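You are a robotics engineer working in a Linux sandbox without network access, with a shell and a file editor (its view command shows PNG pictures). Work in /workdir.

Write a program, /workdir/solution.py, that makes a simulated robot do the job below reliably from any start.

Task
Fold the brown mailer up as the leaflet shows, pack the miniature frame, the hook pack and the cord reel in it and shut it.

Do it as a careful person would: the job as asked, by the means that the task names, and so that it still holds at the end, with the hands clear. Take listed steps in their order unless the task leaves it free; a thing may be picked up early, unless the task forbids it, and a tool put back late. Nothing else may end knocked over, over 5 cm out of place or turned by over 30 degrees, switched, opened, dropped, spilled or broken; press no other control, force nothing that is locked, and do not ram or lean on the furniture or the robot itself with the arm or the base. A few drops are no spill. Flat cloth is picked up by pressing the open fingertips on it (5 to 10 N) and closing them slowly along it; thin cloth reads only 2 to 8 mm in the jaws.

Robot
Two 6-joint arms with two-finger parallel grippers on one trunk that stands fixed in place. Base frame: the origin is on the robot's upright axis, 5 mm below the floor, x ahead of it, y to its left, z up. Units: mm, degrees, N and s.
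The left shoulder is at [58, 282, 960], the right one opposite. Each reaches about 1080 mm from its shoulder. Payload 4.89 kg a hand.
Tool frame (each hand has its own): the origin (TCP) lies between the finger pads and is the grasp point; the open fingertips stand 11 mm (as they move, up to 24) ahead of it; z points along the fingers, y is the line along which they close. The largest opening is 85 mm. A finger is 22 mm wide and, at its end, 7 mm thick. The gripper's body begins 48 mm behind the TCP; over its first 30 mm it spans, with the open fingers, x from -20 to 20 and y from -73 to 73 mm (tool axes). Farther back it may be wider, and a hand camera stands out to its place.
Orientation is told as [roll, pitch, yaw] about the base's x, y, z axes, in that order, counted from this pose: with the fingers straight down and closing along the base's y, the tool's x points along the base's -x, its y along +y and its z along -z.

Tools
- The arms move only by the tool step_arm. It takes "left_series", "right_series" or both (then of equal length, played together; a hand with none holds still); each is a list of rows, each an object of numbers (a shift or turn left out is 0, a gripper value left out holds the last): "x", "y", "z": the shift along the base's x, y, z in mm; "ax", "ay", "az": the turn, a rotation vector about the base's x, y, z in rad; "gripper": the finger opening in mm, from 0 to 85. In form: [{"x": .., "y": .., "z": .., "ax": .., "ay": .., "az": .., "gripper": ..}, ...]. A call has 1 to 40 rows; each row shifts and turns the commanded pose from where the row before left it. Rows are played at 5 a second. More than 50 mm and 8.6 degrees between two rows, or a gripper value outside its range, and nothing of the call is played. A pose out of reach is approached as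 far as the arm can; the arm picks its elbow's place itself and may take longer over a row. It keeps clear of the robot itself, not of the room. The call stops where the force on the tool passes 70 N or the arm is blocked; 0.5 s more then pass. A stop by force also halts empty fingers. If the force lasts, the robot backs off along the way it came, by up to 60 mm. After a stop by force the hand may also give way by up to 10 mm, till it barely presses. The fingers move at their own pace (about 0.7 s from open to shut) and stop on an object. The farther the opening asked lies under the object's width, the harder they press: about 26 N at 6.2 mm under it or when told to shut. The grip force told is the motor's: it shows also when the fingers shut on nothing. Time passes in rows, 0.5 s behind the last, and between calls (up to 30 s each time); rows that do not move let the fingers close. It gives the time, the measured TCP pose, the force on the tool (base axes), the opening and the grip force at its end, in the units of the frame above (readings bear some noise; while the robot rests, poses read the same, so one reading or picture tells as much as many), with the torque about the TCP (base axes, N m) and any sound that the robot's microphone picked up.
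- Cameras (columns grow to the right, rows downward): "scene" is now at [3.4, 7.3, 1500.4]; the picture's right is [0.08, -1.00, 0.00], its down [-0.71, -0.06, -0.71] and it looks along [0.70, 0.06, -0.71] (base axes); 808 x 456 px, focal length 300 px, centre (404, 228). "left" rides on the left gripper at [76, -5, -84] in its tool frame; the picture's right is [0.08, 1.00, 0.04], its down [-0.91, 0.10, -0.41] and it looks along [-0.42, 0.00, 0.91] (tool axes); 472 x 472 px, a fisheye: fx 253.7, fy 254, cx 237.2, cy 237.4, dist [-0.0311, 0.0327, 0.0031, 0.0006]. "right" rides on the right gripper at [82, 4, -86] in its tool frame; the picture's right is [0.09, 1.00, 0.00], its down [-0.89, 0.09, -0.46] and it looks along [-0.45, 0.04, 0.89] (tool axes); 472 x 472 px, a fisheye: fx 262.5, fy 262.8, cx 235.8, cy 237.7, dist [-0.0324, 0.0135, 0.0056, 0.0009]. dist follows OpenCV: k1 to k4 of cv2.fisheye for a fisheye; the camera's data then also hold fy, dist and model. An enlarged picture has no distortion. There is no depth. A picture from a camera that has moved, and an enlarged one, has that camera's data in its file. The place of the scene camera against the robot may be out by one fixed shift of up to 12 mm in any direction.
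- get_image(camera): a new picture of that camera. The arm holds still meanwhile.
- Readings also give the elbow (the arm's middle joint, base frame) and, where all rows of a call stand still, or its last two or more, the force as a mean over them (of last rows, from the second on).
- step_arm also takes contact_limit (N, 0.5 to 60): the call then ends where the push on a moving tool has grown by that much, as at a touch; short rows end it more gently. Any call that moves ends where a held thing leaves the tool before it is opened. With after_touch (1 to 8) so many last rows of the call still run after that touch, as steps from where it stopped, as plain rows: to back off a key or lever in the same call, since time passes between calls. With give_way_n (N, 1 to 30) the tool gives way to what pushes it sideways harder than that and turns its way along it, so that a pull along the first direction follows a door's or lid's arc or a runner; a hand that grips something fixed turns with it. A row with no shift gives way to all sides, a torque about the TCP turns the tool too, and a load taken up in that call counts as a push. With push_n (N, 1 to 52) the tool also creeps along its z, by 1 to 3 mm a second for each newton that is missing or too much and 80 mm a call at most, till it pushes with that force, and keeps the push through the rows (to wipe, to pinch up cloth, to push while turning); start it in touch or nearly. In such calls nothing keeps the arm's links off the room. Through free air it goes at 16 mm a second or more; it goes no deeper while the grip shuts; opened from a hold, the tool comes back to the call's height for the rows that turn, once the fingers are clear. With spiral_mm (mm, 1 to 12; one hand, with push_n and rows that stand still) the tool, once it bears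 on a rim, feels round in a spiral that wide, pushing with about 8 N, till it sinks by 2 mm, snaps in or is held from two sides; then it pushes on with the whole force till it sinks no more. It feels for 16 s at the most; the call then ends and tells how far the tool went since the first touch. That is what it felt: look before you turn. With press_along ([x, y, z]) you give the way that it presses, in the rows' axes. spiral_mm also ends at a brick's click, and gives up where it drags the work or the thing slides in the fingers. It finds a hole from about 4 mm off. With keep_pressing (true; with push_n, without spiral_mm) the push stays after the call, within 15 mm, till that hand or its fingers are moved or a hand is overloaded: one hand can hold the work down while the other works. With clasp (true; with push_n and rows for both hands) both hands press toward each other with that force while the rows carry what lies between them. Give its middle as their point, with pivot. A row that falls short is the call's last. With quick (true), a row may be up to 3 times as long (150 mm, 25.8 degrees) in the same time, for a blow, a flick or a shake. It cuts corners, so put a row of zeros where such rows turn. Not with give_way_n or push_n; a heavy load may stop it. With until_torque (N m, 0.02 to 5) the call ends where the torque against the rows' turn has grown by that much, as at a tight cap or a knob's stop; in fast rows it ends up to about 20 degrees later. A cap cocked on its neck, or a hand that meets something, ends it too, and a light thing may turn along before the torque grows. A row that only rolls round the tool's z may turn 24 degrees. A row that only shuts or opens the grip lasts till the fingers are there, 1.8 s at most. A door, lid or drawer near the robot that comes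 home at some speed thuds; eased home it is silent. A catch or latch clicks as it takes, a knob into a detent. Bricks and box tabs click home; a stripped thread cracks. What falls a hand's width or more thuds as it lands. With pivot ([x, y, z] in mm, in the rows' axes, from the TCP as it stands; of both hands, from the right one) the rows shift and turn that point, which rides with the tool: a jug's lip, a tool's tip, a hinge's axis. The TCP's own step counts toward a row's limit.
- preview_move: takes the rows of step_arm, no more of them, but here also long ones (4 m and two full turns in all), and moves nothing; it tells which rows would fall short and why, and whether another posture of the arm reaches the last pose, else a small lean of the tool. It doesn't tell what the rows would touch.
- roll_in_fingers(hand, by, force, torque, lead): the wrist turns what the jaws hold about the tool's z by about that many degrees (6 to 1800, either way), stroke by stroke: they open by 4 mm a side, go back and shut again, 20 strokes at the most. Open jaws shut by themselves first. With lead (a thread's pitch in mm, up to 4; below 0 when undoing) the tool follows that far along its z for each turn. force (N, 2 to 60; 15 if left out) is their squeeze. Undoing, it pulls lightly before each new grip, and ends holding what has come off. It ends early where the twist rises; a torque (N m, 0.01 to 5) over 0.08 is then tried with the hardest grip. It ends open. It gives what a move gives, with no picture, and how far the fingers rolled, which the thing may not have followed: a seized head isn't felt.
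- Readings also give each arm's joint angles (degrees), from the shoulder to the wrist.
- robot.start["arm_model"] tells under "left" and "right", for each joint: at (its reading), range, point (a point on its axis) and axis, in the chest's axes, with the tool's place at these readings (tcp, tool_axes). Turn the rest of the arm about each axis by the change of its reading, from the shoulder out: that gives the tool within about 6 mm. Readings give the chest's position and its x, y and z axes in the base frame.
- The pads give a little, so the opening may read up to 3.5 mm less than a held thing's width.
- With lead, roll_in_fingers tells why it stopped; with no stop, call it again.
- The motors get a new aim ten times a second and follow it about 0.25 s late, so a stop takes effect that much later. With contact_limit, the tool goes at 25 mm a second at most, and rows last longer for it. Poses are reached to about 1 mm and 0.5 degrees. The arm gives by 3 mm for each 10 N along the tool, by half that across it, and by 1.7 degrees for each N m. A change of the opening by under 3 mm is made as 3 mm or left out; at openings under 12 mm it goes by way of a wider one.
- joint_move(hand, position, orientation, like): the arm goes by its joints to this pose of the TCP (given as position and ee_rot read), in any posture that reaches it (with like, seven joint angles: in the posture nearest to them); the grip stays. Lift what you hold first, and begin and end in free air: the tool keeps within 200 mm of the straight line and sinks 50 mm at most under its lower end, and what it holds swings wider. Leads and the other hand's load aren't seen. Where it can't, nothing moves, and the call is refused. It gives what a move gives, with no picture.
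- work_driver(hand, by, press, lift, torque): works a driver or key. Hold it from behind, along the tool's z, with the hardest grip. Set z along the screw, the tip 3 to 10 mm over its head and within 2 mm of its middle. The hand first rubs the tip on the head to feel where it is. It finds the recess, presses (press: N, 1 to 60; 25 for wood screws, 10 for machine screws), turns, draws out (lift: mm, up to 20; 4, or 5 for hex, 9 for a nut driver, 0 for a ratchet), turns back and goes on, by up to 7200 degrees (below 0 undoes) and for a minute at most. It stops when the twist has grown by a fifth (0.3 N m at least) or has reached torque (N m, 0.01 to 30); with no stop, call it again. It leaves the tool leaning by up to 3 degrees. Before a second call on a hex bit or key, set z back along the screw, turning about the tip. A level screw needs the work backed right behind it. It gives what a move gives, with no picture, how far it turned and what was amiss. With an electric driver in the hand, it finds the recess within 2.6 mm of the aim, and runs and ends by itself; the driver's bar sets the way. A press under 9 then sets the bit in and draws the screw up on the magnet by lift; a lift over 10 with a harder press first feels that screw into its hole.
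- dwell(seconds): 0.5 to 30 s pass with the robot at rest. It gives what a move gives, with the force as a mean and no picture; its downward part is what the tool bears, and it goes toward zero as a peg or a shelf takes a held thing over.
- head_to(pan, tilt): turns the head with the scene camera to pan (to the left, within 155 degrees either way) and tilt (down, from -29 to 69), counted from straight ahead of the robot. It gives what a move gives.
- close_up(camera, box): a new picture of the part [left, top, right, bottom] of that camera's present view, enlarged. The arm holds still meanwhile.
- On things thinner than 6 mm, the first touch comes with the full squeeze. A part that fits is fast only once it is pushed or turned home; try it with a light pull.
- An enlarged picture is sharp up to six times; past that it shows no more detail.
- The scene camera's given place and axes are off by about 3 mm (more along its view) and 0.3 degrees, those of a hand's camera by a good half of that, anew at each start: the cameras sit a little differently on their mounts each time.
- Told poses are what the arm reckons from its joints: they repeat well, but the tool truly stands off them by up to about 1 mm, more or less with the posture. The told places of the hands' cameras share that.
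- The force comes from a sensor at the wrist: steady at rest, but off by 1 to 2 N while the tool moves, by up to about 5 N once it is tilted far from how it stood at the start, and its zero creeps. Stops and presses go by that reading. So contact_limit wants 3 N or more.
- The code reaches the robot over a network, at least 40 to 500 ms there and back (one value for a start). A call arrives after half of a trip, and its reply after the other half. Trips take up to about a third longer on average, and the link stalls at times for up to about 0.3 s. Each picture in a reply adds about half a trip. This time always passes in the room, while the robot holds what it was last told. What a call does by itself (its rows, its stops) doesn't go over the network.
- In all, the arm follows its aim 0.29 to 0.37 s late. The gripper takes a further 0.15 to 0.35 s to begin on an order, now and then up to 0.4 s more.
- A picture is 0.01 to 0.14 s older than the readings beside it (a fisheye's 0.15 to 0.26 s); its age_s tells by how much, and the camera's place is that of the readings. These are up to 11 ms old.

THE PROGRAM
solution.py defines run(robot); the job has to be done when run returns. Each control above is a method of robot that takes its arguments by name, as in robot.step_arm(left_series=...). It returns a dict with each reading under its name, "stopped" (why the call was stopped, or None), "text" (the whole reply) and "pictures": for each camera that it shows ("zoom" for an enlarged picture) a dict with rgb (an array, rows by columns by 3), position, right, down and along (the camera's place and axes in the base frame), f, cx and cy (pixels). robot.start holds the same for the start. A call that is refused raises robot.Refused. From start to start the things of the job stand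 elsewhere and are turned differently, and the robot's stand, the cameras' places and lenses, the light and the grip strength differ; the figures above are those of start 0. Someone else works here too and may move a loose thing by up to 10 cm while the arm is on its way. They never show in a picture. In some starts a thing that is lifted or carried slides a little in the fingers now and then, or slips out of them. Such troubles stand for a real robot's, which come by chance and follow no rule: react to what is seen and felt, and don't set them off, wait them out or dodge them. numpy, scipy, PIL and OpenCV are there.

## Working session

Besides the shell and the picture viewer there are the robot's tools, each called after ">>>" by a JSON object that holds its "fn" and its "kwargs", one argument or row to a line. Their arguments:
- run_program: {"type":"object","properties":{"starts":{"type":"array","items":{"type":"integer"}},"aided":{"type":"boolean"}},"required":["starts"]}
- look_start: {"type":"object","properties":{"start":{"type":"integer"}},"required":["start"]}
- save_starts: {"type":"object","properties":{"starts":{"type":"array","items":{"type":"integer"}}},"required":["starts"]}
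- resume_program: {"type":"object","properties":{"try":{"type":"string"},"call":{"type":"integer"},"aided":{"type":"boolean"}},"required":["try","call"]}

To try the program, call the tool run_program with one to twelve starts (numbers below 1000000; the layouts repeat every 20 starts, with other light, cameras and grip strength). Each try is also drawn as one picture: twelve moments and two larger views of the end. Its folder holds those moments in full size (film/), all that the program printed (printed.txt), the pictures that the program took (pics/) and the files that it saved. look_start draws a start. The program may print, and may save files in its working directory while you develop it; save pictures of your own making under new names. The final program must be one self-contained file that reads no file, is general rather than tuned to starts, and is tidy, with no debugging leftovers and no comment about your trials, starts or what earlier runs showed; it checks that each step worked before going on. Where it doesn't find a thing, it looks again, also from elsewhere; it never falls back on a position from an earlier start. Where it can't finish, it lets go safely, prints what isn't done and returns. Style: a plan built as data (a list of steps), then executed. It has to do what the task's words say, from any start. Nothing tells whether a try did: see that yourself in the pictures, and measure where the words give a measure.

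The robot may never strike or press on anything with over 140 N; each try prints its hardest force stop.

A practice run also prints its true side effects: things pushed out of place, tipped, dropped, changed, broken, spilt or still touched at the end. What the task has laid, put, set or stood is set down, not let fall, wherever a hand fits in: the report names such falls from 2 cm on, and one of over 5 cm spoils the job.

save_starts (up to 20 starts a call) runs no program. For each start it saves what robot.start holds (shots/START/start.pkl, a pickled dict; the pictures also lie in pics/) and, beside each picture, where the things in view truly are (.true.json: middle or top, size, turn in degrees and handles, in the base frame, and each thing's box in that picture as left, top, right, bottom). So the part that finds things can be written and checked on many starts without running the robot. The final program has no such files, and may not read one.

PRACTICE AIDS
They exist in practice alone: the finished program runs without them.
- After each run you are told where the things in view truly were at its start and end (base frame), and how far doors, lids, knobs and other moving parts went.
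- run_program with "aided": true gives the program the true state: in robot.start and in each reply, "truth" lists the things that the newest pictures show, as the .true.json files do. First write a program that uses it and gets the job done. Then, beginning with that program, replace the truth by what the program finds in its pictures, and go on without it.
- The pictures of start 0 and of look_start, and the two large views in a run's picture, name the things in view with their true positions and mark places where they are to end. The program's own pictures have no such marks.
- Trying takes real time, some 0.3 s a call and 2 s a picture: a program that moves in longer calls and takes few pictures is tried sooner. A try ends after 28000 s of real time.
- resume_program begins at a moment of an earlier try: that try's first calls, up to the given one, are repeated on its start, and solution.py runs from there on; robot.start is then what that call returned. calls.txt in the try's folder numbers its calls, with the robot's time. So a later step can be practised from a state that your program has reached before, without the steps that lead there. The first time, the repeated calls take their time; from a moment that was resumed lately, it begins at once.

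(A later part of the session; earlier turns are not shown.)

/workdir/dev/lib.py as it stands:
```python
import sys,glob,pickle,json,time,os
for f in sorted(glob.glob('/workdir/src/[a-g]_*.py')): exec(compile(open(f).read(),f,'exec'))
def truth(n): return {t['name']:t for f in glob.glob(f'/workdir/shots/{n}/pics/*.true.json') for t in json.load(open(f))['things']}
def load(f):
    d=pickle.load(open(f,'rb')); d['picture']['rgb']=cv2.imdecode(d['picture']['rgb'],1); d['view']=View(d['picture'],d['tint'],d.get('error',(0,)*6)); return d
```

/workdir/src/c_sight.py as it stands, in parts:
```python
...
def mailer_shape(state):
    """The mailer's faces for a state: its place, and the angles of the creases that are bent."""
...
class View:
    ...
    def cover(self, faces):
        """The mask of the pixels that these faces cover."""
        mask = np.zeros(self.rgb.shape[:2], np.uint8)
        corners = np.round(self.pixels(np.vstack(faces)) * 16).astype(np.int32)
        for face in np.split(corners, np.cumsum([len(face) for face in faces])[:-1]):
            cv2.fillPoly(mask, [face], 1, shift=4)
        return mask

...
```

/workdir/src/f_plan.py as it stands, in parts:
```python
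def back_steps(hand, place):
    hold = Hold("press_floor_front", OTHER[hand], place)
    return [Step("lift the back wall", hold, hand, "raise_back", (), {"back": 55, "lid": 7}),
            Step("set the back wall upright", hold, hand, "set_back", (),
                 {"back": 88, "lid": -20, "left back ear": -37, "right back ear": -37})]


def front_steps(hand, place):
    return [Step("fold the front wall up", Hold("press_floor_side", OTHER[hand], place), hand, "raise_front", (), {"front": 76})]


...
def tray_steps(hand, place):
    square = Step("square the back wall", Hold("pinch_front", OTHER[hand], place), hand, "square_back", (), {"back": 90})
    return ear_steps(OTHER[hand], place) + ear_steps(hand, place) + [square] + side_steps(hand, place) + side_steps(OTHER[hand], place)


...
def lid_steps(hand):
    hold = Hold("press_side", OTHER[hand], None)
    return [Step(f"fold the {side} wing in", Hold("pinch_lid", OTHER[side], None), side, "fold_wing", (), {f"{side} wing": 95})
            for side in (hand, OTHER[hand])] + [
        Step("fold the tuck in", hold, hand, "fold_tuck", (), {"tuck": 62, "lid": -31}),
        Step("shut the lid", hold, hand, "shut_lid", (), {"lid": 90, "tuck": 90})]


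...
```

>>> {"fn": "run_program", "kwargs": {
  "starts": [2,4,5,10,12,17],
  "aided": true
}}

```text
start 2: the program crashed; ended at 481 s after 240 calls; force stops 0; side effects: none; picture: runs/039_start2/film.png
truly, at the start (base frame, mm): brown mailer middle [530.0, 49.0, 751.0], turned -65.0 degrees; miniature frame middle [613.0, 271.0, 757.0], turned -90.0 degrees; brown mailer inside top [534.0, 51.0, 752.0], turned -65.0 degrees; hook pack middle [934.0, -1.0, 758.0], turned -151.0 degrees; cord reel middle [673.0, -167.0, 758.0], turned 129.0 degrees; light switch rocker middle [902.0, 379.0, 1202.0], turned to 7.0 degrees (shut -7.0, open 7.0); brown mailer right inner wall middle [605.0, -109.0, 751.0], turned to 0.0 degrees (shut 90.0, open 0.0); brown mailer right wall top middle [592.0, -82.0, 751.0], turned to 0.0 degrees (shut 90.0, open 0.0); mailer leaflet middle [852.0, 287.0, 882.0], turned -43.0 degrees; brown mailer right outer wall middle [579.0, -55.0, 751.0], turned to -0.0 degrees (shut 90.0, open 0.0); brown mailer right back ear middle [651.0, -16.0, 751.0], turned to 0.0 degrees (shut 90.0, open 0.0); brown mailer right front ear middle [503.0, -85.0, 751.0], turned to -0.0 degrees (shut 90.0, open 0.0); brown mailer left lid wing middle [639.0, 206.0, 751.0], turned to 0.0 degrees (shut 90.0, open 0.0); brown mailer right lid wing middle [721.0, 32.0, 751.0], turned to 0.0 degrees (shut 90.0, open 0.0); brown mailer left back ear middle [557.0, 183.0, 751.0], turned to 0.0 degrees (shut 90.0, open 0.0); door lever middle [626.0, 685.0, 1030.0], turned to -0.0 degrees (shut 0.0, open 40.0)
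truly, at the end (base frame, mm): brown mailer middle [525.0, 69.0, 751.0], turned -87.0 degrees; miniature frame middle [613.0, 271.0, 757.0], turned -90.0 degrees; brown mailer inside top [529.0, 69.0, 752.0], turned -87.0 degrees; hook pack middle [934.0, -1.0, 758.0], turned -151.0 degrees; cord reel middle [673.0, -167.0, 758.0], turned 129.0 degrees; brown mailer right wall top middle [531.0, -52.0, 796.0], turned to 53.1 degrees (shut 90.0, open 0.0); brown mailer right lid wing middle [611.0, -24.0, 856.0], turned to 0.0 degrees (shut 90.0, open 0.0); brown mailer right inner wall middle [529.0, -25.0, 804.0], turned to 63.6 degrees (shut 90.0, open 0.0); brown mailer left wall top middle [520.0, 188.0, 796.0], turned to 52.7 degrees (shut 90.0, open 0.0); brown mailer left inner wall middle [521.0, 162.0, 805.0], turned to 63.4 degrees (shut 90.0, open 0.0); brown mailer left lid wing middle [602.0, 168.0, 856.0], turned to 1.4 degrees (shut 90.0, open 0.0); brown mailer left front ear middle [484.0, 153.0, 780.0], turned to 86.7 degrees (shut 90.0, open 0.0); brown mailer right front ear middle [492.0, -18.0, 780.0], turned to 89.2 degrees (shut 90.0, open 0.0); brown mailer right outer wall middle [530.0, -36.0, 772.0], turned to 51.5 degrees (shut 90.0, open 0.0); brown mailer left outer wall middle [521.0, 173.0, 772.0], turned to 52.2 degrees (shut 90.0, open 0.0); brown mailer right back ear middle [563.0, -13.0, 778.0], turned to 94.6 degrees (shut 90.0, open 0.0)
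truly, parts that move: light switch rocker turns from -7 (shut) to 7 (open) degrees: 7 at the start, 7 to 7 on the way, 7 at the end; brown mailer right inner wall turns from 90 (shut) to 0 (open) degrees: 0 at the start, 0 to 111.9 on the way, 63.6 at the end; brown mailer right wall top turns from 90 (shut) to 0 (open) degrees: 0 at the start, 0 to 98.2 on the way, 53.1 at the end; brown mailer right outer wall turns from 90 (shut) to 0 (open) degrees: -0 at the start, -0 to 90.5 on the way, 51.5 at the end; brown mailer right back ear turns from 90 (shut) to 0 (open) degrees: 0 at the start, -62.9 to 162.9 on the way, 94.6 at the end; brown mailer right front ear turns from 90 (shut) to 0 (open) degrees: -0 at the start, -3.9 to 162.9 on the way, 89.2 at the end; brown mailer left lid wing turns from 90 (shut) to 0 (open) degrees: 0 at the start, 0 to 1.5 on the way, 1.4 at the end; brown mailer right lid wing turns from 90 (shut) to 0 (open) degrees: 0 at the start, 0 to 0 on the way, 0 at the end
Traceback (most recent call last):
  File "solution.py", line 1502, in run
    if not j.carry_out(step): print('FAILED',step.goal); break
           ~~~~~~~~~~~^^^^^^
  File "solution.py", line 1489, in carry_out
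    return not(STOP and STOP in step.goal) and Job.carry_out(s,step)
                                               ~~~~~~~~~~~~~^^^^^^^^
  File "solution.py", line 1414, in carry_out
    getattr(self, step.action)(*step.arguments)
    ~~~~~~~~~~~~~~~~~~~~~~~~~~^^^^^^^^^^^^^^^^^
  File "solution.py", line 1347, in pack
    self.approach(name, hand, self.route(name, self.items[name], grasp)[0])
    ~~~~~~~~~~~~~^^^^^^^^^^^^^^^^^^^^^^^^^^^^^^^^^^^^^^^^^^^^^^^^^^^^^^^^^^
TypeError: XJob.approach() takes 2 positional arguments but 4 were given

start 4: the program ran to its end; ended at 516 s after 211 calls; force stops 0; side effects: none; picture: runs/039_start4/film.png
truly, at the start (base frame, mm): brown mailer middle [530.0, -78.0, 738.0], turned -40.0 degrees; miniature frame middle [511.0, 159.0, 745.0], turned 23.0 degrees; brown mailer inside top [533.0, -75.0, 740.0], turned -40.0 degrees; hook pack middle [887.0, -161.0, 746.0], turned -60.0 degrees; cord reel middle [789.0, -192.0, 746.0], turned 148.0 degrees; box frame door middle [845.0, -228.0, 920.0], turned to 105.0 degrees (shut 0.0, open 105.0); brown mailer left lid wing middle [563.0, 111.0, 738.0], turned to 0.0 degrees (shut 90.0, open 0.0); brown mailer left back ear middle [499.0, 55.0, 738.0], turned to 0.0 degrees (shut 90.0, open 0.0); brown mailer lid middle [636.0, 48.0, 738.0], turned to -0.0 degrees (shut 90.0, open 0.0); brown mailer right inner wall middle [663.0, -190.0, 738.0], turned to 0.0 degrees (shut 90.0, open 0.0); box frame middle [822.0, -404.0, 764.0], turned -7.0 degrees; brown mailer tuck flap middle [686.0, 107.0, 738.0], turned to -0.0 degrees (shut 90.0, open 0.0); brown mailer right wall top middle [641.0, -171.0, 738.0], turned to 0.0 degrees (shut 90.0, open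 0.0); brown mailer back wall middle [584.0, -14.0, 738.0], turned to -0.0 degrees (shut 90.0, open 0.0); brown mailer right front ear middle [561.0, -211.0, 738.0], turned to -0.0 degrees (shut 90.0, open 0.0); brown mailer left wall top middle [419.0, 15.0, 738.0], turned to 0.0 degrees (shut 90.0, open 0.0)
truly, at the end (base frame, mm): brown mailer middle [485.0, -122.0, 738.0], turned -67.0 degrees; miniature frame middle [511.0, 159.0, 745.0], turned 23.0 degrees; brown mailer inside top [489.0, -120.0, 740.0], turned -67.0 degrees; hook pack middle [887.0, -161.0, 746.0], turned -60.0 degrees; cord reel middle [789.0, -192.0, 746.0], turned 148.0 degrees; brown mailer left inner wall middle [436.0, -4.0, 800.0], turned to 15.1 degrees (shut 90.0, open 0.0); brown mailer right lid wing middle [596.0, -179.0, 844.0], turned to 0.0 degrees (shut 90.0, open 0.0); brown mailer left lid wing middle [521.0, -2.0, 845.0], turned to 1.4 degrees (shut 90.0, open 0.0); brown mailer left wall top middle [434.0, 1.0, 771.0], turned to 53.9 degrees (shut 90.0, open 0.0); brown mailer left front ear middle [418.0, -58.0, 768.0], turned to 90.3 degrees (shut 90.0, open 0.0); brown mailer right front ear middle [482.0, -212.0, 768.0], turned to 96.2 degrees (shut 90.0, open 0.0); brown mailer left outer wall middle [442.0, -20.0, 753.0], turned to 33.0 degrees (shut 90.0, open 0.0); brown mailer right inner wall middle [553.0, -282.0, 740.0], turned to 0.3 degrees (shut 90.0, open 0.0); brown mailer right wall top middle [542.0, -255.0, 739.0], turned to 0.7 degrees (shut 90.0, open 0.0); brown mailer right back ear middle [549.0, -185.0, 766.0], turned to 93.9 degrees (shut 90.0, open 0.0); brown mailer left back ear middle [484.0, -30.0, 766.0], turned to 90.3 degrees (shut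 90.0, open 0.0)
truly, parts that move: box frame door turns from 0 (shut) to 105 (open) degrees: 105 at the start, 105 to 105 on the way, 105 at the end; brown mailer left lid wing turns from 90 (shut) to 0 (open) degrees: 0 at the start, 0 to 1.5 on the way, 1.4 at the end; brown mailer left back ear turns from 90 (shut) to 0 (open) degrees: 0 at the start, -56.9 to 162.4 on the way, 90.3 at the end; brown mailer lid turns from 90 (shut) to 0 (open) degrees: -0 at the start, -43 to 48.3 on the way, -13.2 at the end; brown mailer right inner wall turns from 90 (shut) to 0 (open) degrees: 0 at the start, 0 to 0.3 on the way, 0.3 at the end; brown mailer tuck flap turns from 90 (shut) to 0 (open) degrees: -0 at the start, -19.1 to 4.8 on the way, -6.2 at the end; brown mailer right wall top turns from 90 (shut) to 0 (open) degrees: 0 at the start, 0 to 0.8 on the way, 0.7 at the end; brown mailer back wall turns from 90 (shut) to 0 (open) degrees: -0 at the start, -0 to 154.2 on the way, 84.3 at the end
Trying to lock the left inner wall: stopped in row 39 (left hand): the held thing left the tool; the commanded pose is now the measured one
Trying to lock the left inner wall: the left jaws read 7 mm, not 8 to 20
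FAILED lock the left inner wall

start 5: the program crashed; ended at 539 s after 247 calls; force stops 0; side effects: none; picture: runs/039_start5/film.png
truly, at the start (base frame, mm): brown mailer middle [736.0, -110.0, 746.0], turned -36.0 degrees; miniature frame middle [672.0, 143.0, 753.0], turned 18.0 degrees; brown mailer inside top [738.0, -107.0, 747.0], turned -36.0 degrees; hook pack middle [779.0, 159.0, 752.0], turned -157.0 degrees; cord reel middle [980.0, -50.0, 753.0], turned 81.0 degrees; door lever middle [744.0, 589.0, 1025.0], turned to -0.0 degrees (shut 0.0, open 40.0); brown mailer front wall middle [687.0, -177.0, 746.0], turned to 0.0 degrees (shut 90.0, open 0.0); brown mailer right front ear middle [777.0, -241.0, 746.0], turned to -0.0 degrees (shut 90.0, open 0.0); brown mailer left lid wing middle [755.0, 80.0, 746.0], turned to 0.0 degrees (shut 90.0, open 0.0); brown mailer left front ear middle [599.0, -112.0, 746.0], turned to -0.0 degrees (shut 90.0, open 0.0); mailer leaflet middle [971.0, 192.0, 877.0], turned -43.0 degrees; brown mailer left back ear middle [695.0, 20.0, 746.0], turned to 0.0 degrees (shut 90.0, open 0.0); brown mailer right outer wall middle [829.0, -178.0, 746.0], turned to -0.0 degrees (shut 90.0, open 0.0); brown mailer right wall top middle [853.0, -195.0, 746.0], turned to 0.0 degrees (shut 90.0, open 0.0); brown mailer tuck flap middle [878.0, 86.0, 746.0], turned to -0.0 degrees (shut 90.0, open 0.0); brown mailer left outer wall middle [643.0, -43.0, 746.0], turned to -0.0 degrees (shut 90.0, open 0.0)
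truly, at the end (base frame, mm): brown mailer middle [596.0, -43.0, 746.0], turned -63.0 degrees; miniature frame middle [672.0, 143.0, 753.0], turned 18.0 degrees; brown mailer inside top [599.0, -41.0, 747.0], turned -63.0 degrees; hook pack middle [779.0, 159.0, 752.0], turned -157.0 degrees; cord reel middle [980.0, -50.0, 753.0], turned 81.0 degrees; brown mailer right lid wing middle [702.0, -96.0, 854.0], turned to 0.0 degrees (shut 90.0, open 0.0); brown mailer left lid wing middle [615.0, 75.0, 854.0], turned to 0.3 degrees (shut 90.0, open 0.0); brown mailer right wall top middle [650.0, -150.0, 790.0], turned to 53.2 degrees (shut 90.0, open 0.0); brown mailer left wall top middle [541.0, 65.0, 790.0], turned to 52.9 degrees (shut 90.0, open 0.0); brown mailer right inner wall middle [638.0, -126.0, 799.0], turned to 63.9 degrees (shut 90.0, open 0.0); brown mailer left inner wall middle [553.0, 41.0, 799.0], turned to 64.2 degrees (shut 90.0, open 0.0); brown mailer right front ear middle [602.0, -135.0, 775.0], turned to 89.2 degrees (shut 90.0, open 0.0); brown mailer left front ear middle [525.0, 15.0, 775.0], turned to 94.7 degrees (shut 90.0, open 0.0); brown mailer right outer wall middle [643.0, -136.0, 766.0], turned to 51.4 degrees (shut 90.0, open 0.0); brown mailer left outer wall middle [548.0, 51.0, 766.0], turned to 51.3 degrees (shut 90.0, open 0.0); brown mailer right back ear middle [664.0, -103.0, 772.0], turned to 89.6 degrees (shut 90.0, open 0.0)
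truly, parts that move: door lever turns from 0 (shut) to 40 (open) degrees: -0 at the start, -0 to -0 on the way, -0 at the end; brown mailer front wall turns from 90 (shut) to 0 (open) degrees: 0 at the start, 0 to 136.8 on the way, 79.7 at the end; brown mailer right front ear turns from 90 (shut) to 0 (open) degrees: -0 at the start, -4.6 to 164.6 on the way, 89.2 at the end; brown mailer left lid wing turns from 90 (shut) to 0 (open) degrees: 0 at the start, 0 to 0.4 on the way, 0.3 at the end; brown mailer left front ear turns from 90 (shut) to 0 (open) degrees: -0 at the start, -4.6 to 162.8 on the way, 94.7 at the end; brown mailer left back ear turns from 90 (shut) to 0 (open) degrees: 0 at the start, -58.8 to 163 on the way, 95.7 at the end; brown mailer right outer wall turns from 90 (shut) to 0 (open) degrees: -0 at the start, -0 to 90.7 on the way, 51.4 at the end; brown mailer right wall top turns from 90 (shut) to 0 (open) degrees: 0 at the start, 0 to 98.5 on the way, 53.2 at the end
Traceback (most recent call last):
  File "solution.py", line 1502, in run
    if not j.carry_out(step): print('FAILED',step.goal); break
           ~~~~~~~~~~~^^^^^^
  File "solution.py", line 1489, in carry_out
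    return not(STOP and STOP in step.goal) and Job.carry_out(s,step)
                                               ~~~~~~~~~~~~~^^^^^^^^
  File "solution.py", line 1414, in carry_out
    getattr(self, step.action)(*step.arguments)
    ~~~~~~~~~~~~~~~~~~~~~~~~~~^^^^^^^^^^^^^^^^^
  File "solution.py", line 1347, in pack
    self.approach(name, hand, self.route(name, self.items[name], grasp)[0])
    ~~~~~~~~~~~~~^^^^^^^^^^^^^^^^^^^^^^^^^^^^^^^^^^^^^^^^^^^^^^^^^^^^^^^^^^
TypeError: XJob.approach() takes 2 positional arguments but 4 were given

start 10: the program crashed; ended at 51 s after 30 calls; force stops 0; side effects: none; picture: runs/039_start10/film.png
truly, at the start (base frame, mm): brown mailer middle [492.0, 68.0, 733.0], turned -128.0 degrees; miniature frame middle [732.0, 197.0, 741.0], turned -119.0 degrees; brown mailer inside top [495.0, 65.0, 735.0], turned -128.0 degrees; hook pack middle [731.0, -125.0, 741.0], turned 54.0 degrees; cord reel middle [650.0, -210.0, 741.0], turned 144.0 degrees; box frame door middle [667.0, -408.0, 914.0], turned to 105.0 degrees (shut 0.0, open 105.0); brown mailer right lid wing middle [565.0, -110.0, 733.0], turned to 0.0 degrees (shut 90.0, open 0.0); brown mailer left inner wall middle [598.0, 206.0, 733.0], turned to 0.0 degrees (shut 90.0, open 0.0); brown mailer left wall top middle [580.0, 182.0, 733.0], turned to 0.0 degrees (shut 90.0, open 0.0); brown mailer left outer wall middle [562.0, 159.0, 733.0], turned to -0.0 degrees (shut 90.0, open 0.0); box frame middle [503.0, -342.0, 758.0], turned -112.0 degrees; brown mailer left front ear middle [494.0, 204.0, 733.0], turned to -0.0 degrees (shut 90.0, open 0.0); brown mailer tuck flap middle [684.0, -80.0, 733.0], turned to -0.0 degrees (shut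 90.0, open 0.0); brown mailer left back ear middle [624.0, 105.0, 733.0], turned to 0.0 degrees (shut 90.0, open 0.0); left brass clasp middle [380.0, -228.0, 774.0], turned to 80.0 degrees (shut 0.0, open 80.0); brown mailer lid middle [623.0, -33.0, 733.0], turned to -0.0 degrees (shut 90.0, open 0.0)
truly, at the end (base frame, mm): brown mailer middle [492.0, 68.0, 733.0], turned -128.0 degrees; miniature frame middle [732.0, 197.0, 741.0], turned -119.0 degrees; brown mailer inside top [495.0, 65.0, 735.0], turned -128.0 degrees; hook pack middle [731.0, -125.0, 741.0], turned 54.0 degrees; cord reel middle [650.0, -210.0, 741.0], turned 144.0 degrees; brown mailer right inner wall middle [386.0, -71.0, 733.0], turned to 0.0 degrees (shut 90.0, open 0.0); brown mailer right wall top middle [404.0, -47.0, 733.0], turned to -0.0 degrees (shut 90.0, open 0.0); brown mailer right outer wall middle [422.0, -24.0, 733.0], turned to -0.0 degrees (shut 90.0, open 0.0); brown mailer right front ear middle [361.0, 30.0, 733.0], turned to -0.0 degrees (shut 90.0, open 0.0); brown mailer right back ear middle [490.0, -69.0, 733.0], turned to 0.0 degrees (shut 90.0, open 0.0); left brass clasp middle [380.0, -228.0, 774.0], turned to 80.0 degrees (shut 0.0, open 80.0); brown mailer front wall middle [427.0, 118.0, 734.0], turned to 0.0 degrees (shut 90.0, open 0.0); brown mailer left front ear middle [494.0, 204.0, 734.0], turned to -0.0 degrees (shut 90.0, open 0.0); brown mailer left outer wall middle [562.0, 159.0, 733.0], turned to -0.0 degrees (shut 90.0, open 0.0); brown mailer back wall middle [558.0, 17.0, 733.0], turned to -0.0 degrees (shut 90.0, open 0.0); brown mailer left wall top middle [580.0, 182.0, 733.0], turned to 0.0 degrees (shut 90.0, open 0.0)
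truly, parts that move: box frame door turns from 0 (shut) to 105 (open) degrees: 105 at the start, 105 to 105 on the way, 105 at the end; brown mailer right lid wing turns from 90 (shut) to 0 (open) degrees: 0 at the start, 0 to 0 on the way, 0 at the end; brown mailer left inner wall turns from 90 (shut) to 0 (open) degrees: 0 at the start, 0 to 0 on the way, 0 at the end; brown mailer left wall top turns from 90 (shut) to 0 (open) degrees: 0 at the start, 0 to 0 on the way, 0 at the end; brown mailer left outer wall turns from 90 (shut) to 0 (open) degrees: -0 at the start, -0 to -0 on the way, -0 at the end; brown mailer left front ear turns from 90 (shut) to 0 (open) degrees: -0 at the start, -0 to -0 on the way, -0 at the end; brown mailer tuck flap turns from 90 (shut) to 0 (open) degrees: -0 at the start, -0 to -0 on the way, -0 at the end; brown mailer left back ear turns from 90 (shut) to 0 (open) degrees: 0 at the start, 0 to 0 on the way, 0 at the end
Trying to lift the back wall: out of reach
Traceback (most recent call last):
  File "solution.py", line 1408, in carry_out
    if self.change_hold(step.hold) and step.hold:
       ~~~~~~~~~~~~~~~~^^^^^^^^^^^
  File "solution.py", line 586, in change_hold
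    getattr(self, hold.way)(hold.hand, hold.place)
    ~~~~~~~~~~~~~~~~~~~~~~~^^^^^^^^^^^^^^^^^^^^^^^
  File "solution.py", line 619, in press_floor_front
    self.drag(hand, (0, -25, 9), tool_axes(0, 32, 270), place, 40)
    ~~~~~~~~~^^^^^^^^^^^^^^^^^^^^^^^^^^^^^^^^^^^^^^^^^^^^^^^^^^^^^
  File "solution.py", line 608, in drag
    self.hover(hand, raised(self.own(hand).pose(tip, axes), 100))
    ~~~~~~~~~~^^^^^^^^^^^^^^^^^^^^^^^^^^^^^^^^^^^^^^^^^^^^^^^^^^^
  File "solution.py", line 1190, in hover
    self.go(hand, pose)
    ~~~~~~~^^^^^^^^^^^^
  File "solution.py", line 550, in go
    raise Trouble(stopped)
<run_path>.Trouble: out of reach

During handling of the above exception, another exception occurred:

Traceback (most recent call last):
  File "solution.py", line 1502, in run
    if not j.carry_out(step): print('FAILED',step.goal); break
           ~~~~~~~~~~~^^^^^^
  File "solution.py", line 1489, in carry_out
    return not(STOP and STOP in step.goal) and Job.carry_out(s,step)
                                               ~~~~~~~~~~~~~^^^^^^^^
  File "solution.py", line 1418, in carry_out
    self.withdraw()
    ~~~~~~~~~~~~~^^
  File "solution.py", line 1397, in withdraw
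    self.release(self.held)
    ~~~~~~~~~~~~^^^^^^^^^^^
  File "solution.py", line 596, in release
    self.go(hold.hand, self.rest_pose(hold.hand))
    ~~~~~~~^^^^^^^^^^^^^^^^^^^^^^^^^^^^^^^^^^^^^^
  File "solution.py", line 550, in go
    raise Trouble(stopped)
<run_path>.Trouble: out of reach

start 12: the program crashed; ended at 612 s after 282 calls; force stops 1, the hardest at 70 N; side effects: none; picture: runs/039_start12/film.png
truly, at the start (base frame, mm): brown mailer middle [519.0, -98.0, 739.0], turned -47.0 degrees; miniature frame middle [572.0, 218.0, 746.0], turned 83.0 degrees; brown mailer inside top [522.0, -95.0, 741.0], turned -47.0 degrees; hook pack middle [816.0, 12.0, 746.0], turned -41.0 degrees; cord reel middle [799.0, -72.0, 747.0], turned 148.0 degrees; left brass clasp middle [704.0, -383.0, 778.0], turned to 80.0 degrees (shut 0.0, open 80.0); brown mailer left lid wing middle [574.0, 85.0, 739.0], turned to 0.0 degrees (shut 90.0, open 0.0); brown mailer left back ear middle [503.0, 38.0, 739.0], turned to 0.0 degrees (shut 90.0, open 0.0); brown mailer tuck flap middle [696.0, 67.0, 739.0], turned to -0.0 degrees (shut 90.0, open 0.0); brown mailer lid middle [639.0, 14.0, 739.0], turned to -0.0 degrees (shut 90.0, open 0.0); right brass clasp middle [812.0, -429.0, 778.0], turned to 80.0 degrees (shut 0.0, open 80.0); mailer leaflet middle [846.0, 233.0, 871.0], turned -48.0 degrees; brown mailer back wall middle [579.0, -41.0, 739.0], turned to -0.0 degrees (shut 90.0, open 0.0); brown mailer right inner wall middle [638.0, -225.0, 739.0], turned to 0.0 degrees (shut 90.0, open 0.0); brown mailer left wall top middle [420.0, 8.0, 739.0], turned to 0.0 degrees (shut 90.0, open 0.0); brown mailer left inner wall middle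 [400.0, 29.0, 739.0], turned to 0.0 degrees (shut 90.0, open 0.0)
truly, at the end (base frame, mm): brown mailer middle [518.0, 2.0, 739.0], turned -82.0 degrees; miniature frame middle [572.0, 218.0, 746.0], turned 83.0 degrees; brown mailer inside top [522.0, 3.0, 741.0], turned -82.0 degrees; hook pack middle [816.0, 12.0, 746.0], turned -41.0 degrees; cord reel middle [799.0, -72.0, 747.0], turned 148.0 degrees; brown mailer right lid wing middle [601.0, -83.0, 847.0], turned to -0.0 degrees (shut 90.0, open 0.0); brown mailer left wall top middle [501.0, 121.0, 785.0], turned to 54.0 degrees (shut 90.0, open 0.0); brown mailer left inner wall middle [504.0, 95.0, 792.0], turned to 63.6 degrees (shut 90.0, open 0.0); brown mailer left lid wing middle [574.0, 107.0, 847.0], turned to 1.3 degrees (shut 90.0, open 0.0); brown mailer right wall top middle [530.0, -82.0, 792.0], turned to 93.0 degrees (shut 90.0, open 0.0); brown mailer left front ear middle [474.0, 82.0, 765.0], turned to 88.9 degrees (shut 90.0, open 0.0); brown mailer right front ear middle [498.0, -87.0, 765.0], turned to 89.5 degrees (shut 90.0, open 0.0); brown mailer right outer wall middle [530.0, -85.0, 766.0], turned to 89.5 degrees (shut 90.0, open 0.0); brown mailer left outer wall middle [503.0, 106.0, 760.0], turned to 52.0 degrees (shut 90.0, open 0.0); brown mailer right inner wall middle [529.0, -78.0, 766.0], turned to 86.3 degrees (shut 90.0, open 0.0); brown mailer right back ear middle [562.0, -77.0, 765.0], turned to 89.5 degrees (shut 90.0, open 0.0)
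truly, parts that move: left brass clasp turns from 0 (shut) to 80 (open) degrees: 80 at the start, 80 to 80 on the way, 80 at the end; brown mailer left lid wing turns from 90 (shut) to 0 (open) degrees: 0 at the start, 0 to 1.4 on the way, 1.3 at the end; brown mailer left back ear turns from 90 (shut) to 0 (open) degrees: 0 at the start, -60.2 to 161.7 on the way, 88.4 at the end; brown mailer tuck flap turns from 90 (shut) to 0 (open) degrees: -0 at the start, -19.8 to 4.9 on the way, -5.8 at the end; brown mailer lid turns from 90 (shut) to 0 (open) degrees: -0 at the start, -41.2 to 46.5 on the way, -11.7 at the end; right brass clasp turns from 0 (shut) to 80 (open) degrees: 80 at the start, 80 to 80 on the way, 80 at the end; brown mailer back wall turns from 90 (shut) to 0 (open) degrees: -0 at the start, -0 to 155.2 on the way, 88.3 at the end; brown mailer right inner wall turns from 90 (shut) to 0 (open) degrees: 0 at the start, 0 to 110.6 on the way, 86.3 at the end
Trying to lift the back wall: stopped in row 3 (right hand): the force on the tool passed its limit at 70 N (the readings are from after the stop); the commanded pose is now the measured one
Traceback (most recent call last):
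  File "solution.py", line 1502, in run
    if not j.carry_out(step): print('FAILED',step.goal); break
           ~~~~~~~~~~~^^^^^^
  File "solution.py", line 1489, in carry_out
    return not(STOP and STOP in step.goal) and Job.carry_out(s,step)
                                               ~~~~~~~~~~~~~^^^^^^^^
  File "solution.py", line 1414, in carry_out
    getattr(self, step.action)(*step.arguments)
    ~~~~~~~~~~~~~~~~~~~~~~~~~~^^^^^^^^^^^^^^^^^
  File "solution.py", line 1347, in pack
    self.approach(name, hand, self.route(name, self.items[name], grasp)[0])
    ~~~~~~~~~~~~~^^^^^^^^^^^^^^^^^^^^^^^^^^^^^^^^^^^^^^^^^^^^^^^^^^^^^^^^^^
TypeError: XJob.approach() takes 2 positional arguments but 4 were given

start 17: the program crashed; ended at 544 s after 242 calls; force stops 0; side effects: none; picture: runs/039_start17/film.png
truly, at the start (base frame, mm): brown mailer middle [554.0, -61.0, 743.0], turned -15.0 degrees; miniature frame middle [495.0, 229.0, 750.0], turned -132.0 degrees; brown mailer inside top [555.0, -57.0, 745.0], turned -15.0 degrees; hook pack middle [837.0, -46.0, 751.0], turned 76.0 degrees; cord reel middle [778.0, -35.0, 750.0], turned 37.0 degrees; brown mailer front wall middle [533.0, -141.0, 743.0], turned to 0.0 degrees (shut 90.0, open 0.0); brown mailer right front ear middle [639.0, -168.0, 743.0], turned to -0.0 degrees (shut 90.0, open 0.0); brown mailer left front ear middle [427.0, -111.0, 743.0], turned to -0.0 degrees (shut 90.0, open 0.0); brown mailer right outer wall middle [665.0, -91.0, 743.0], turned to -0.0 degrees (shut 90.0, open 0.0); brown mailer left outer wall middle [443.0, -31.0, 743.0], turned to -0.0 degrees (shut 90.0, open 0.0); brown mailer right wall top middle [694.0, -98.0, 743.0],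 turned to 0.0 degrees (shut 90.0, open 0.0); brown mailer tuck flap middle [617.0, 173.0, 743.0], turned to -0.0 degrees (shut 90.0, open 0.0); brown mailer left wall top middle [414.0, -23.0, 743.0], turned to 0.0 degrees (shut 90.0, open 0.0); mailer leaflet middle [791.0, 215.0, 874.0], turned -43.0 degrees; brown mailer back wall middle [576.0, 20.0, 743.0], turned to -0.0 degrees (shut 90.0, open 0.0); brown mailer right inner wall middle [723.0, -106.0, 743.0], turned to 0.0 degrees (shut 90.0, open 0.0)
truly, at the end (base frame, mm): brown mailer middle [497.0, -68.0, 743.0], turned -81.0 degrees; miniature frame middle [495.0, 229.0, 750.0], turned -132.0 degrees; brown mailer inside top [501.0, -67.0, 745.0], turned -81.0 degrees; hook pack middle [837.0, -46.0, 751.0], turned 76.0 degrees; cord reel middle [778.0, -35.0, 750.0], turned 37.0 degrees; brown mailer right lid wing middle [587.0, -151.0, 849.0], turned to 0.0 degrees (shut 90.0, open 0.0); brown mailer left lid wing middle [556.0, 39.0, 849.0], turned to 1.4 degrees (shut 90.0, open 0.0); brown mailer right wall top middle [510.0, -152.0, 796.0], turned to 93.6 degrees (shut 90.0, open 0.0); brown mailer left wall top middle [484.0, 16.0, 796.0], turned to 92.6 degrees (shut 90.0, open 0.0); brown mailer right front ear middle [479.0, -157.0, 769.0], turned to 89.5 degrees (shut 90.0, open 0.0); brown mailer left front ear middle [452.0, 11.0, 769.0], turned to 89.5 degrees (shut 90.0, open 0.0); brown mailer right outer wall middle [511.0, -155.0, 770.0], turned to 89.5 degrees (shut 90.0, open 0.0); brown mailer left outer wall middle [483.0, 19.0, 770.0], turned to 89.5 degrees (shut 90.0, open 0.0); brown mailer right inner wall middle [510.0, -148.0, 770.0], turned to 85.6 degrees (shut 90.0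, open 0.0); brown mailer left inner wall middle [484.0, 12.0, 770.0], turned to 86.7 degrees (shut 90.0, open 0.0); brown mailer right back ear middle [542.0, -147.0, 769.0], turned to 89.5 degrees (shut 90.0, open 0.0)
truly, parts that move: brown mailer front wall turns from 90 (shut) to 0 (open) degrees: 0 at the start, 0 to 135.9 on the way, 89.4 at the end; brown mailer right front ear turns from 90 (shut) to 0 (open) degrees: -0 at the start, -2.7 to 164.5 on the way, 89.5 at the end; brown mailer left front ear turns from 90 (shut) to 0 (open) degrees: -0 at the start, -2.7 to 160.1 on the way, 89.5 at the end; brown mailer right outer wall turns from 90 (shut) to 0 (open) degrees: -0 at the start, -0 to 90.6 on the way, 89.5 at the end; brown mailer left outer wall turns from 90 (shut) to 0 (open) degrees: -0 at the start, -0 to 90.6 on the way, 89.5 at the end; brown mailer right wall top turns from 90 (shut) to 0 (open) degrees: 0 at the start, 0 to 99 on the way, 93.6 at the end; brown mailer tuck flap turns from 90 (shut) to 0 (open) degrees: -0 at the start, -19 to 4.6 on the way, -5.8 at the end; brown mailer left wall top turns from 90 (shut) to 0 (open) degrees: 0 at the start, 0 to 98.1 on the way, 92.6 at the end
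Traceback (most recent call last):
  File "solution.py", line 1502, in run
    if not j.carry_out(step): print('FAILED',step.goal); break
           ~~~~~~~~~~~^^^^^^
  File "solution.py", line 1489, in carry_out
    return not(STOP and STOP in step.goal) and Job.carry_out(s,step)
                                               ~~~~~~~~~~~~~^^^^^^^^
  File "solution.py", line 1414, in carry_out
    getattr(self, step.action)(*step.arguments)
    ~~~~~~~~~~~~~~~~~~~~~~~~~~^^^^^^^^^^^^^^^^^
  File "solution.py", line 1347, in pack
    self.approach(name, hand, self.route(name, self.items[name], grasp)[0])
    ~~~~~~~~~~~~~^^^^^^^^^^^^^^^^^^^^^^^^^^^^^^^^^^^^^^^^^^^^^^^^^^^^^^^^^^
TypeError: XJob.approach() takes 2 positional arguments but 4 were given
```

```bash
cd /workdir; for s in 2 17 12; do sed -n '/^== lock the left/,/^== fold the right outer/p' runs/039_start$s/log.txt | cut -c1-150 | sed -n '3,9p'; echo; done; sed -n '/^== square/,$p' runs/039_start4/log.txt | cut -c1-150 | head -22; echo;  grep -v '# spot' runs/039_start12/log.txt | cut -c1-200 | sed -n '2,18p'; echo; grep -v '# spot' runs/039_start10/log.txt | cut -c1-300 | sed -n '10,16p'
```

```text
[182] roll_side L(-74 -2 29|1 1 4|36) eLF=92 oL=90 tL=99 iL=37 
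[183] seat_tabs L(-77 -2 22|-1 -1 6|37) iL=50 
[184] seat_tabs L(-87 -1 24|-16 1 13|15) eLB=90 tL=67 iL=113 
[185] seat_tabs L(-87 -1 24|-8 1 6|15) 
[186] seat_tabs L(-82 -1 24|0 1 1|34) eLF=90 tL=70 iL=107 
[187] seat_tabs L(-83 -2 67|1 0 0|0) 
[188] seat_tabs L(-83 -2 60|1 0 1|0) 

[184] roll_side L(-75 4 29|2 -1 2|36) eLB=91 oL=89 tL=98 iL=37 
[185] seat_tabs L(-79 4 23|-2 -1 7|37) eLF=91 iL=50 
[186] seat_tabs L(-87 5 24|-14 -3 10|15) tL=68 iL=112 mailer(1 1 1 y-1 t0) 
[187] seat_tabs L(-87 5 24|-2 -3 8|14) 
[188] seat_tabs L(-82 4 24|1 -1 0|34) tL=76 iL=102 
[189] seat_tabs L(-83 3 67|0 -1 -1|0) 
[190] seat_tabs L(-82 4 59|0 -1 0|0) 

[223] roll_side L(-74 -1 29|0 1 4|36) eLF=92 eLB=91 oL=88 tL=98 iL=37 
[224] seat_tabs L(-77 -1 24|-4 0 11|38) iL=47 
[225] seat_tabs L(-83 -1 25|-3 0 11|24) eLF=95 eLB=94 oL=91 tL=84 iL=79 
[226] seat_tabs L(-85 -1 26|-10 0 10|17) tL=70 iL=102 
[227] seat_tabs L(-86 -1 26|-4 0 10|18) eLF=92 
[228] seat_tabs L(-82 -1 23|0 1 0|34) eLF=90 eLB=90 iL=109 
[229] seat_tabs L(-83 -2 67|1 1 -1|0) 

== square the back wall left call 162 t 389
[163] square_back L(-108 120 104|-1 2 2|0) 
[164] square_back L(-156 95 104|0 3 1|0) B=89 
[165] perform L(-162 -40 174|0 1 1|0) 
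  # locate err [ 1.9  0.  -0.1] -0.3 back 87/89 lid -11/-12
== fold the left outer wall up left call 168 t 400
[169] raise_side L(-187 1 42|0 2 2|85) 
[170] raise_side R(33 -59 7|1 0 2|3) mailer(-1 -2 2 y-1 t0) 
[171] raise_side R(36 -56 16|0 1 1|3) oR=6 mailer(1 1 14 y0 t7) 
[172] raise_side L(-153 0 41|-1 3 1|85) 
[173] raise_side R(34 -56 7|0 0 6|3) oL=8 oR=1 tL=4 iL=3 mailer(0 1 2 y0 t0) 
[174] raise_side R(34 -55 7|-1 -4 31|3) 
[175] raise_side L(-114 0 112|-2 3 0|85) oL=49 tL=8 iL=7 
[176] raise_side L(-55 0 74|-7 3 6|85) oL=91 tL=1 iL=1 
[177] raise_side L(-125 0 150|0 3 1|85) oL=50 
[178] perform L(-161 -40 174|0 1 1|85) 
  # locate err [ 2.3  0.2 -0.1] 0.1 left outer 51/50 lid -15/-12
== lock the left inner wall left call 181 t 432
[182] roll_side L(-164 -1 62|-1 2 2|0) 
[183] roll_side L(-72 -1 30|2 2 2|36) oL=91 tL=98 iL=35 ['stopped in row 39 (left hand): the held thing left the tool; the commanded pose is now the m
[184] withdraw L(-72 -1 29|0 0 3|50) iL=29 
[185] withdraw L(-163 -41 175|1 1 1|50) eLF=90 eLB=89 oL=52 iL=15 

[5] go_both L(-98 80 197|1 0 0|85) R(92 -96 197|0 0 0|85) 
[9] go_both L(-8 -3 108|1 0 0|0) R(167 -43 171|0 -1 0|85) 
[10] feel_table L(-8 -3 8|1 -1 0|0) 
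[11] feel_table L(-7 -3 1|0 0 3|0) 
[12] lift_off L(-8 -3 100|0 0 0|0) 
[13] go_both L(-94 86 188|1 0 0|85) R(97 -92 189|0 0 0|85) 
[17] go_both L(-94 86 189|1 0 0|85) R(96 -91 189|0 0 0|85) 
[21] go_both L(-94 86 189|0 0 0|85) R(96 -91 190|0 0 0|85) 
  # survey err [ 0.5 -0.6 -1.5] 0.1 
plan 5 [('left', [278.0, 62.0], -47), ('right', [278.0, 71.0], -47), ('right', [198.0, 126.0], -78)] left
== lift the back wall left call 24 t 31
[25] hover R(0 -26 109|-1 -4 0|0) 
  # locate err [ 0.3 -0.8 -1.5] 0.1 lid 0/-0
[29] drag R(0 -27 9|-1 -4 0|0) 
[30] drag R(0 -27 4|-1 -5 11|0) 
[31] drag R(0 -35 3|0 -3 12|0) 
[32] drag R(1 -36 3|-1 -5 41|0) 

  # survey err [-0.4  1.3 -0.6] 0.4 
plan 8 [('right', [233.0, 55.0], -128), ('left', [301.0, 56.0], -128), ('right', [191.0, 111.0], -91)] left
== lift the back wall right call 24 t 29
[25] hover L(-36 -46 136|-1 0 0|0) ['left hand out of reach, approached as far as the arm can: row 13 (row 13: joint 6 at its end (1 is at the shoulder); short by 4.0 mm and 4.0 degrees)']
[26] withdraw R(104 80 189|0 0 0|85) 
[27] withdraw R(165 -36 175|0 0 0|85) 
[28] release L(-35 -46 130|-1 0 0|0) 
```

```bash
cd /workdir && for s in 2 5 17; do sed -n '/^== lock the left/,/^== fold the right outer/p' runs/039_start$s/log.txt | cut -c1-150 | sed -n '7,12p'; echo; done; grep -B4 -A3 '70 N' runs/039_start12/log.txt | cut -c1-150; echo;  grep -v '# spot' runs/039_start10/log.txt | cut -c1-250 | sed -n '17,20p'; grep -h "survey err" runs/039*/log.txt;  grep -h "feel_table" runs/039*/log.txt | awk 'NR%2==0'; grep -E "^ *(9|13|17|21|25)[ :]" runs/039_start10/calls.txt | cut -c1-200
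```

```text
[186] seat_tabs L(-82 -1 24|0 1 1|34) eLF=90 tL=70 iL=107 
[187] seat_tabs L(-83 -2 67|1 0 0|0) 
[188] seat_tabs L(-83 -2 60|1 0 1|0) 
[189] seat_tabs L(-82 -2 58|-3 -8 27|0) mailer(1 1 2 y0 t0) 
[190] lift_off L(-83 -2 148|1 0 0|0) 
[191] perform L(-164 -40 174|1 1 0|0) 

[193] seat_tabs L(-82 1 23|2 -1 0|34) oL=88 tL=70 iL=85 
[194] seat_tabs L(-83 1 67|0 0 -1|0) oL=52 tL=54 iL=64 
[195] seat_tabs L(-83 0 60|0 0 0|0) 
[196] seat_tabs L(-81 1 55|-3 -4 26|0) eLF=94 eLB=96 iL=68 
[197] lift_off L(-83 0 144|0 0 0|0) iL=64 
[198] perform L(-164 -41 174|0 0 -1|0) 

[188] seat_tabs L(-82 4 24|1 -1 0|34) tL=76 iL=102 
[189] seat_tabs L(-83 3 67|0 -1 -1|0) 
[190] seat_tabs L(-82 4 59|0 -1 0|0) 
[191] seat_tabs L(-81 4 54|-1 -4 26|0) tL=94 iL=87 ['heard: click, click']
[192] lift_off L(-83 3 144|0 -1 0|0) B=88 
[193] perform L(-164 -38 175|0 -1 0|0) 

[61] feel L(-12 182 138|2 -2 -1|3) lid=27 
[62] feel L(-12 182 138|1 -4 -4|3) B=26 tuck=-4 mailer(0 0 4 y0 t3) 
[63] raise_back L(-11 -16 179|-1 5 -6|4) B=101 lid=15 tuck=-19 
[64] raise_back L(-11 71 191|0 0 -6|3) B=72 tuck=-6 
[65] raise_back L(-11 72 193|0 0 1|50) B=64 lid=21 mailer(-1 -1 1 y0 t0) ['stopped in row 3 (right hand): the force on the tool passed its limit at 70
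[66] withdraw L(-11 72 193|0 0 1|64) B=62 
[67] withdraw L(-164 -42 173|0 0 0|64) B=53 
[68] release R(1 -35 5|0 -3 1|0) 

[29] lift_off L(-36 -46 230|-1 -1 0|0) 
[30] release L(-37 -47 231|-1 0 0|0) ['left hand out of reach, approached as far as the arm can: row 1 (row 1: joint 6 at its end (1 is at the shoulder); short by 5.0 mm and 8.0 degrees)']
  # survey err [-0.4  1.3 -0.6] 0.4 
  # survey err [ 0.5 -0.6 -1.5] 0.1 
  # survey err [ 0.8  0.4 -0.6] 0.1 
  # survey err [ 0.5  0.6 -0.1] 0.4 
  # survey err [ 1.9 -0.7 -0.1] -0.1 
  # survey err [ 0.  -0.1 -0.4] 0.1 
[11] feel_table L(-9 1 2|0 0 3|0) 
[11] feel_table L(-7 -3 1|0 0 3|0) 
[11] feel_table L(-11 -1 2|-1 0 5|0) 
[11] feel_table L(-10 -1 3|-1 -1 6|0) 
[11] feel_table L(-7 -2 3|-1 0 3|0) 
[11] feel_table L(-9 0 3|-1 1 4|0) 
9 11.0 s step_arm
13 18.9 s step_arm
17 23.2 s step_arm
21 27.5 s step_arm
25 38.8 s step_arm
```

```bash
cd /workdir && sed -n '/^\[68\]/,/^== set the/p' runs/039_start12/log.txt | grep -v " feel " | cut -c1-130 | tail -n +5; for s in 2 4 5 12 17; do grep -E "^==|locate" runs/039_start$s/log.txt | sed -E 's/  # locate err //; s/ call.*//; s/ +/ /g; s/\[ /[/; s/== (fold |lock )?(the )?//' | awk '{printf "%s%s", (/^\[/?" ":"\n"), $0}' | head -$([ $s = 2 -o $s = 17 ] && echo 14 || echo 0); done
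```

```text
  # locate err [ 1.5  0.2 -1.5] 0.2 lid 90/22
  # corrected
[75] drag R(0 -26 7|-1 -4 0|0) 
[76] drag R(1 -27 3|-1 -8 11|0) 
[77] drag R(1 -34 3|1 -3 11|2) 
[78] drag R(1 -34 3|0 -5 40|2) 
  # locate err [ 1.7  0.1 -1.5] 0.2 lid 98/22
  # corrected
[82] lift_tuck L(-14 233 5|0 1 2|85) B=0 lid=4 mailer(2 2 1 y-2 t0) 
[87] lift_tuck L(-14 231 2|0 1 2|85) 
[94] lift_tuck L(-10 225 34|2 2 1|85) lid=9 
[95] raise_back L(-9 149 173|1 0 1|85) B=37 lid=19 
[96] raise_back L(-10 176 129|2 0 2|3) B=35 
[100] raise_back L(-14 -8 167|-11 3 -3|4) B=100 tuck=-20 mailer(4 2 4 y-2 t2) 
[101] raise_back L(-11 73 179|-3 -1 -4|4) B=73 tuck=-5 
[102] raise_back L(-10 79 250|0 0 0|50) B=51 mailer(4 2 1 y-2 t0) 
[103] raise_back L(-169 41 249|2 -1 0|0) 
[104] perform L(-164 -39 173|1 -1 0|0) 
  # locate err [ 0.8  0.1 -1.5] 0.2 back 51/51 lid 13/16
== set the back wall upright left call 107 t 214

lift the back wall left [0.6 -0.1 -0.1] 0.4 lid 0/999 [1.3 -0.9 -0.1] 0.7 lid 1/999 [-0.6 0.4 -0.1] 0.4 back 53/53 lid 5/6
set the back wall upright left [-0.1 0.1 -0.1] 0.1 back 88/88 lid -17/-17
front wall up right [-1. 0. -0.1] 0.1 lid -19/-17 [-0.1 -0.5 -0.1] 0.2 lid -22/-17 [0.6 -0.1 -0.1] 0.0 lid -21/-17 front 78/78
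right front ear in right [-0.2 0.3 -0.1] -0.0 lid -21/-17 [-0.8 1.1 -0.1] -0.9 lid -25/-18 [-0.7 1.3 -0.1] 0.5 lid -25/-18 right front ear 142/95
right back ear in right [-0.7 1.6 -0.1] 0.5 lid -28/-18 right back ear 142/96
left front ear in left [-0.3 0.7 -0.1] 0.1 lid -23/-18 [0.3 0.6 -0.1] 1.0 lid -24/-18 [-0.3 0.1 -0.1] 1.1 lid -23/-18 left front ear 136/97
left back ear in left [-1. 0.9 -0.1] 0.0 left back ear 100/93 lid -23/-18
square the back wall left [-0.6 0.9 -0.1] -0.2 back 87/88 lid -16/-16
left outer wall up left [0.5 0.5 -0.1] 0.4 left outer 50/48 lid -21/-16
left inner wall left [-1.2 -0.2 -0.1] 0.4 left outer 91/90 lid -19/-17
right outer wall up right [-1.1 1.1 -0.1] 0.3 lid -20/-17 [-1.2 1.4 -0.1] 0.5 lid -19/-17 [-2.2 2. -0.1] 0.0 lid -19/-17 right outer 48/90
right inner wall right [-1.8 0.9 -0.1] 0.2 lid -19/-17 right outer 49/52
pack the miniature frame None
lift the back wall left [1. -0.1 -0.6] 0.2 lid 1/-0 [0.4 -1.4 -0.6] 0.5 lid 1/-0 [0.6 0.7 -0.6] -0.2 back 57/54 lid 16/19
set the back wall upright left [1.2 0.4 -0.6] -0.4 back 89/88 lid -22/-18
front wall up right [-0.8 -0.5 -0.6] -0.1 lid -22/-18 [-0.5 -0.5 -0.6] -0.3 lid -31/-20 [0.2 0.9 -0.6] -0.5 front 77/78 lid -30/-20
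right front ear in right [-0.2 -0.1 -0.6] -0.4 lid -31/-20 [-0.5 -1. -0.6] -0.7 lid -34/-20 [0.1 -1.3 -0.6] 0.8 right front ear 136/97 lid -19/-20
right back ear in right [-0.3 -0.4 -0.6] 0.5 right back ear 129/94 lid -20/-20
left front ear in left [0.3 1.8 -0.6] 0.3 lid -30/-20 [1.2 0.7 -0.6] 0.4 lid -31/-20 [0.9 1.4 -0.6] 0.4 lid -31/-20 left front ear 122/94
left back ear in left [0.2 0.9 -0.6] 0.5 left back ear 101/96 lid -32/-20
square the back wall left [0.9 0.8 -0.6] 0.3 back 86/88 lid -15/-18
left outer wall up left [0.8 1.3 -0.6] -0.3 left outer 52/49 lid -19/-18
left inner wall left [1.3 -0.1 -0.6] 0.1 left outer 89/90 lid -16/-18
right outer wall up right [0.2 -0.1 -0.6] 0.1 lid -16/-18 [-0.5 -1.2 -0.6] 0.9 lid -18/-18 [-0.5 -0.6 -0.6] 0.2 right outer 50/91 lid -18/-18
right inner wall right [-0.2 -2. -0.6] 1.0 right outer 88/90 lid -17/-18
pack the miniature frame None
```

```bash
cd /workdir/dev && cat > t_conf.py <<'E'
from lib import *
Z=dict(x=0,y=0,yaw=0); P=back_steps('left',Z)+front_steps('left',Z)+tray_steps('left',Z)+lid_steps('left'); L={q.goal:q.leaves for q in P}
def pairs(run):
    fs=sorted(glob.glob(f'/workdir/runs/{run}/v*_left.pkl'))
    for f in fs:
        n=int(f[-12:-9]); g=f[:-12]+f'{n+1:03d}_right.pkl'
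        if os.path.exists(g):
            d=pickle.load(open(f,'rb'))
            if 'locate' in d['why'] or 'confirm' in d['why']: yield d['goal'],d['why'],f,g
def share(views,state): return [(v.card-v.table)*v.cover(mailer_shape(state)) for v in views]
def evid(views,a,b):
    A,B=mailer_shape(a),mailer_shape(b); D=[v.cover(A).astype(int)-v.cover(B) for v in views]
    n=sum(abs(d).sum() for d in D); return sum(((v.card-v.table)*d).sum() for v,d in zip(views,D))/max(n,1),n
if __name__=='__main__':
  R={}
  for run in sys.argv[1:]:
    prev=None; nom={}
    for goal,why,f,g in pairs(run):
        if 'confirm' in why and goal in L:
            d=[load(f),load(g)]; views=[q['view'] for q in d]; s=d[0]['mailer']; base={**s,**{k:v for k,v in nom.items() if k not in('back','lid')}}
            after={**base,**L[goal]}; before={**base,**{k:nom.get(k,0) for k in L[goal]}}
            p=[load(x) for x in prev]; pl={k:p[0]['mailer'][k] for k in('x','y','yaw')}
            e,n=evid(views,after,before); e0,_=evid([q['view'] for q in p],after,before)
            R.setdefault(goal,[]).append(f'{e:.2f}/{e0:.2f}({n})'); nom.update(L[goal])
        prev=f,g
  for k,v in R.items(): print(k[-22:],*v)
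E
python3 t_conf.py 039_start{2,4,5,12,17}
```

```text
lift the back wall 0.84/-0.46(36712) 0.93/-0.39(41124) 0.87/-0.47(32945) 0.86/0.79(30206) 0.89/-0.32(34582)
 the back wall upright 0.60/-0.36(9692) 0.63/-0.10(12010) 0.65/-0.22(10339) 0.65/-0.26(9674) 0.57/-0.08(10911)
fold the front wall up 0.35/-0.95(48111) 0.14/-0.97(41430) 0.19/-0.97(37640) 0.06/-0.95(38080) 0.15/-0.95(44899)
the right front ear in 0.15/0.07(1678) 0.22/0.20(1742) 0.03/0.11(1456) 0.16/0.21(1607) 0.16/-0.10(1607)
 the right back ear in 0.37/-0.30(2430) 0.38/-0.30(2535) 0.35/-0.34(2216) 0.39/-0.26(2283) 0.39/-0.25(2361)
 the left front ear in 0.22/0.10(1540) 0.16/0.10(1548) 0.13/0.09(1427) 0.17/0.09(1539) 0.32/0.14(1565)
d the left back ear in 0.26/-0.24(2349) 0.33/-0.17(2489) 0.12/-0.15(2221) 0.27/-0.24(2262) 0.34/-0.22(2293)
square the back wall -0.01/-0.09(940) 0.17/-0.15(1037) -0.08/-0.24(1371) 0.22/-0.16(1025) 0.09/-0.12(887)
the left outer wall up 0.46/-0.46(8717) 0.62/-0.51(8829) 0.16/-0.43(8579) 0.57/-0.39(9336) 0.57/-0.46(8658)
ck the left inner wall 0.57/-0.65(8671) -0.03/-0.73(9109) 0.54/-0.55(9228) 0.56/-0.58(8612)
he right outer wall up 0.52/-0.49(8833) 0.47/-0.48(8853) 0.55/-0.51(8586) 0.36/-0.60(8503)
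k the right inner wall 0.15/-0.63(9138) 0.13/-0.51(8596) 0.59/-0.59(8873) 0.66/-0.59(9019)
```

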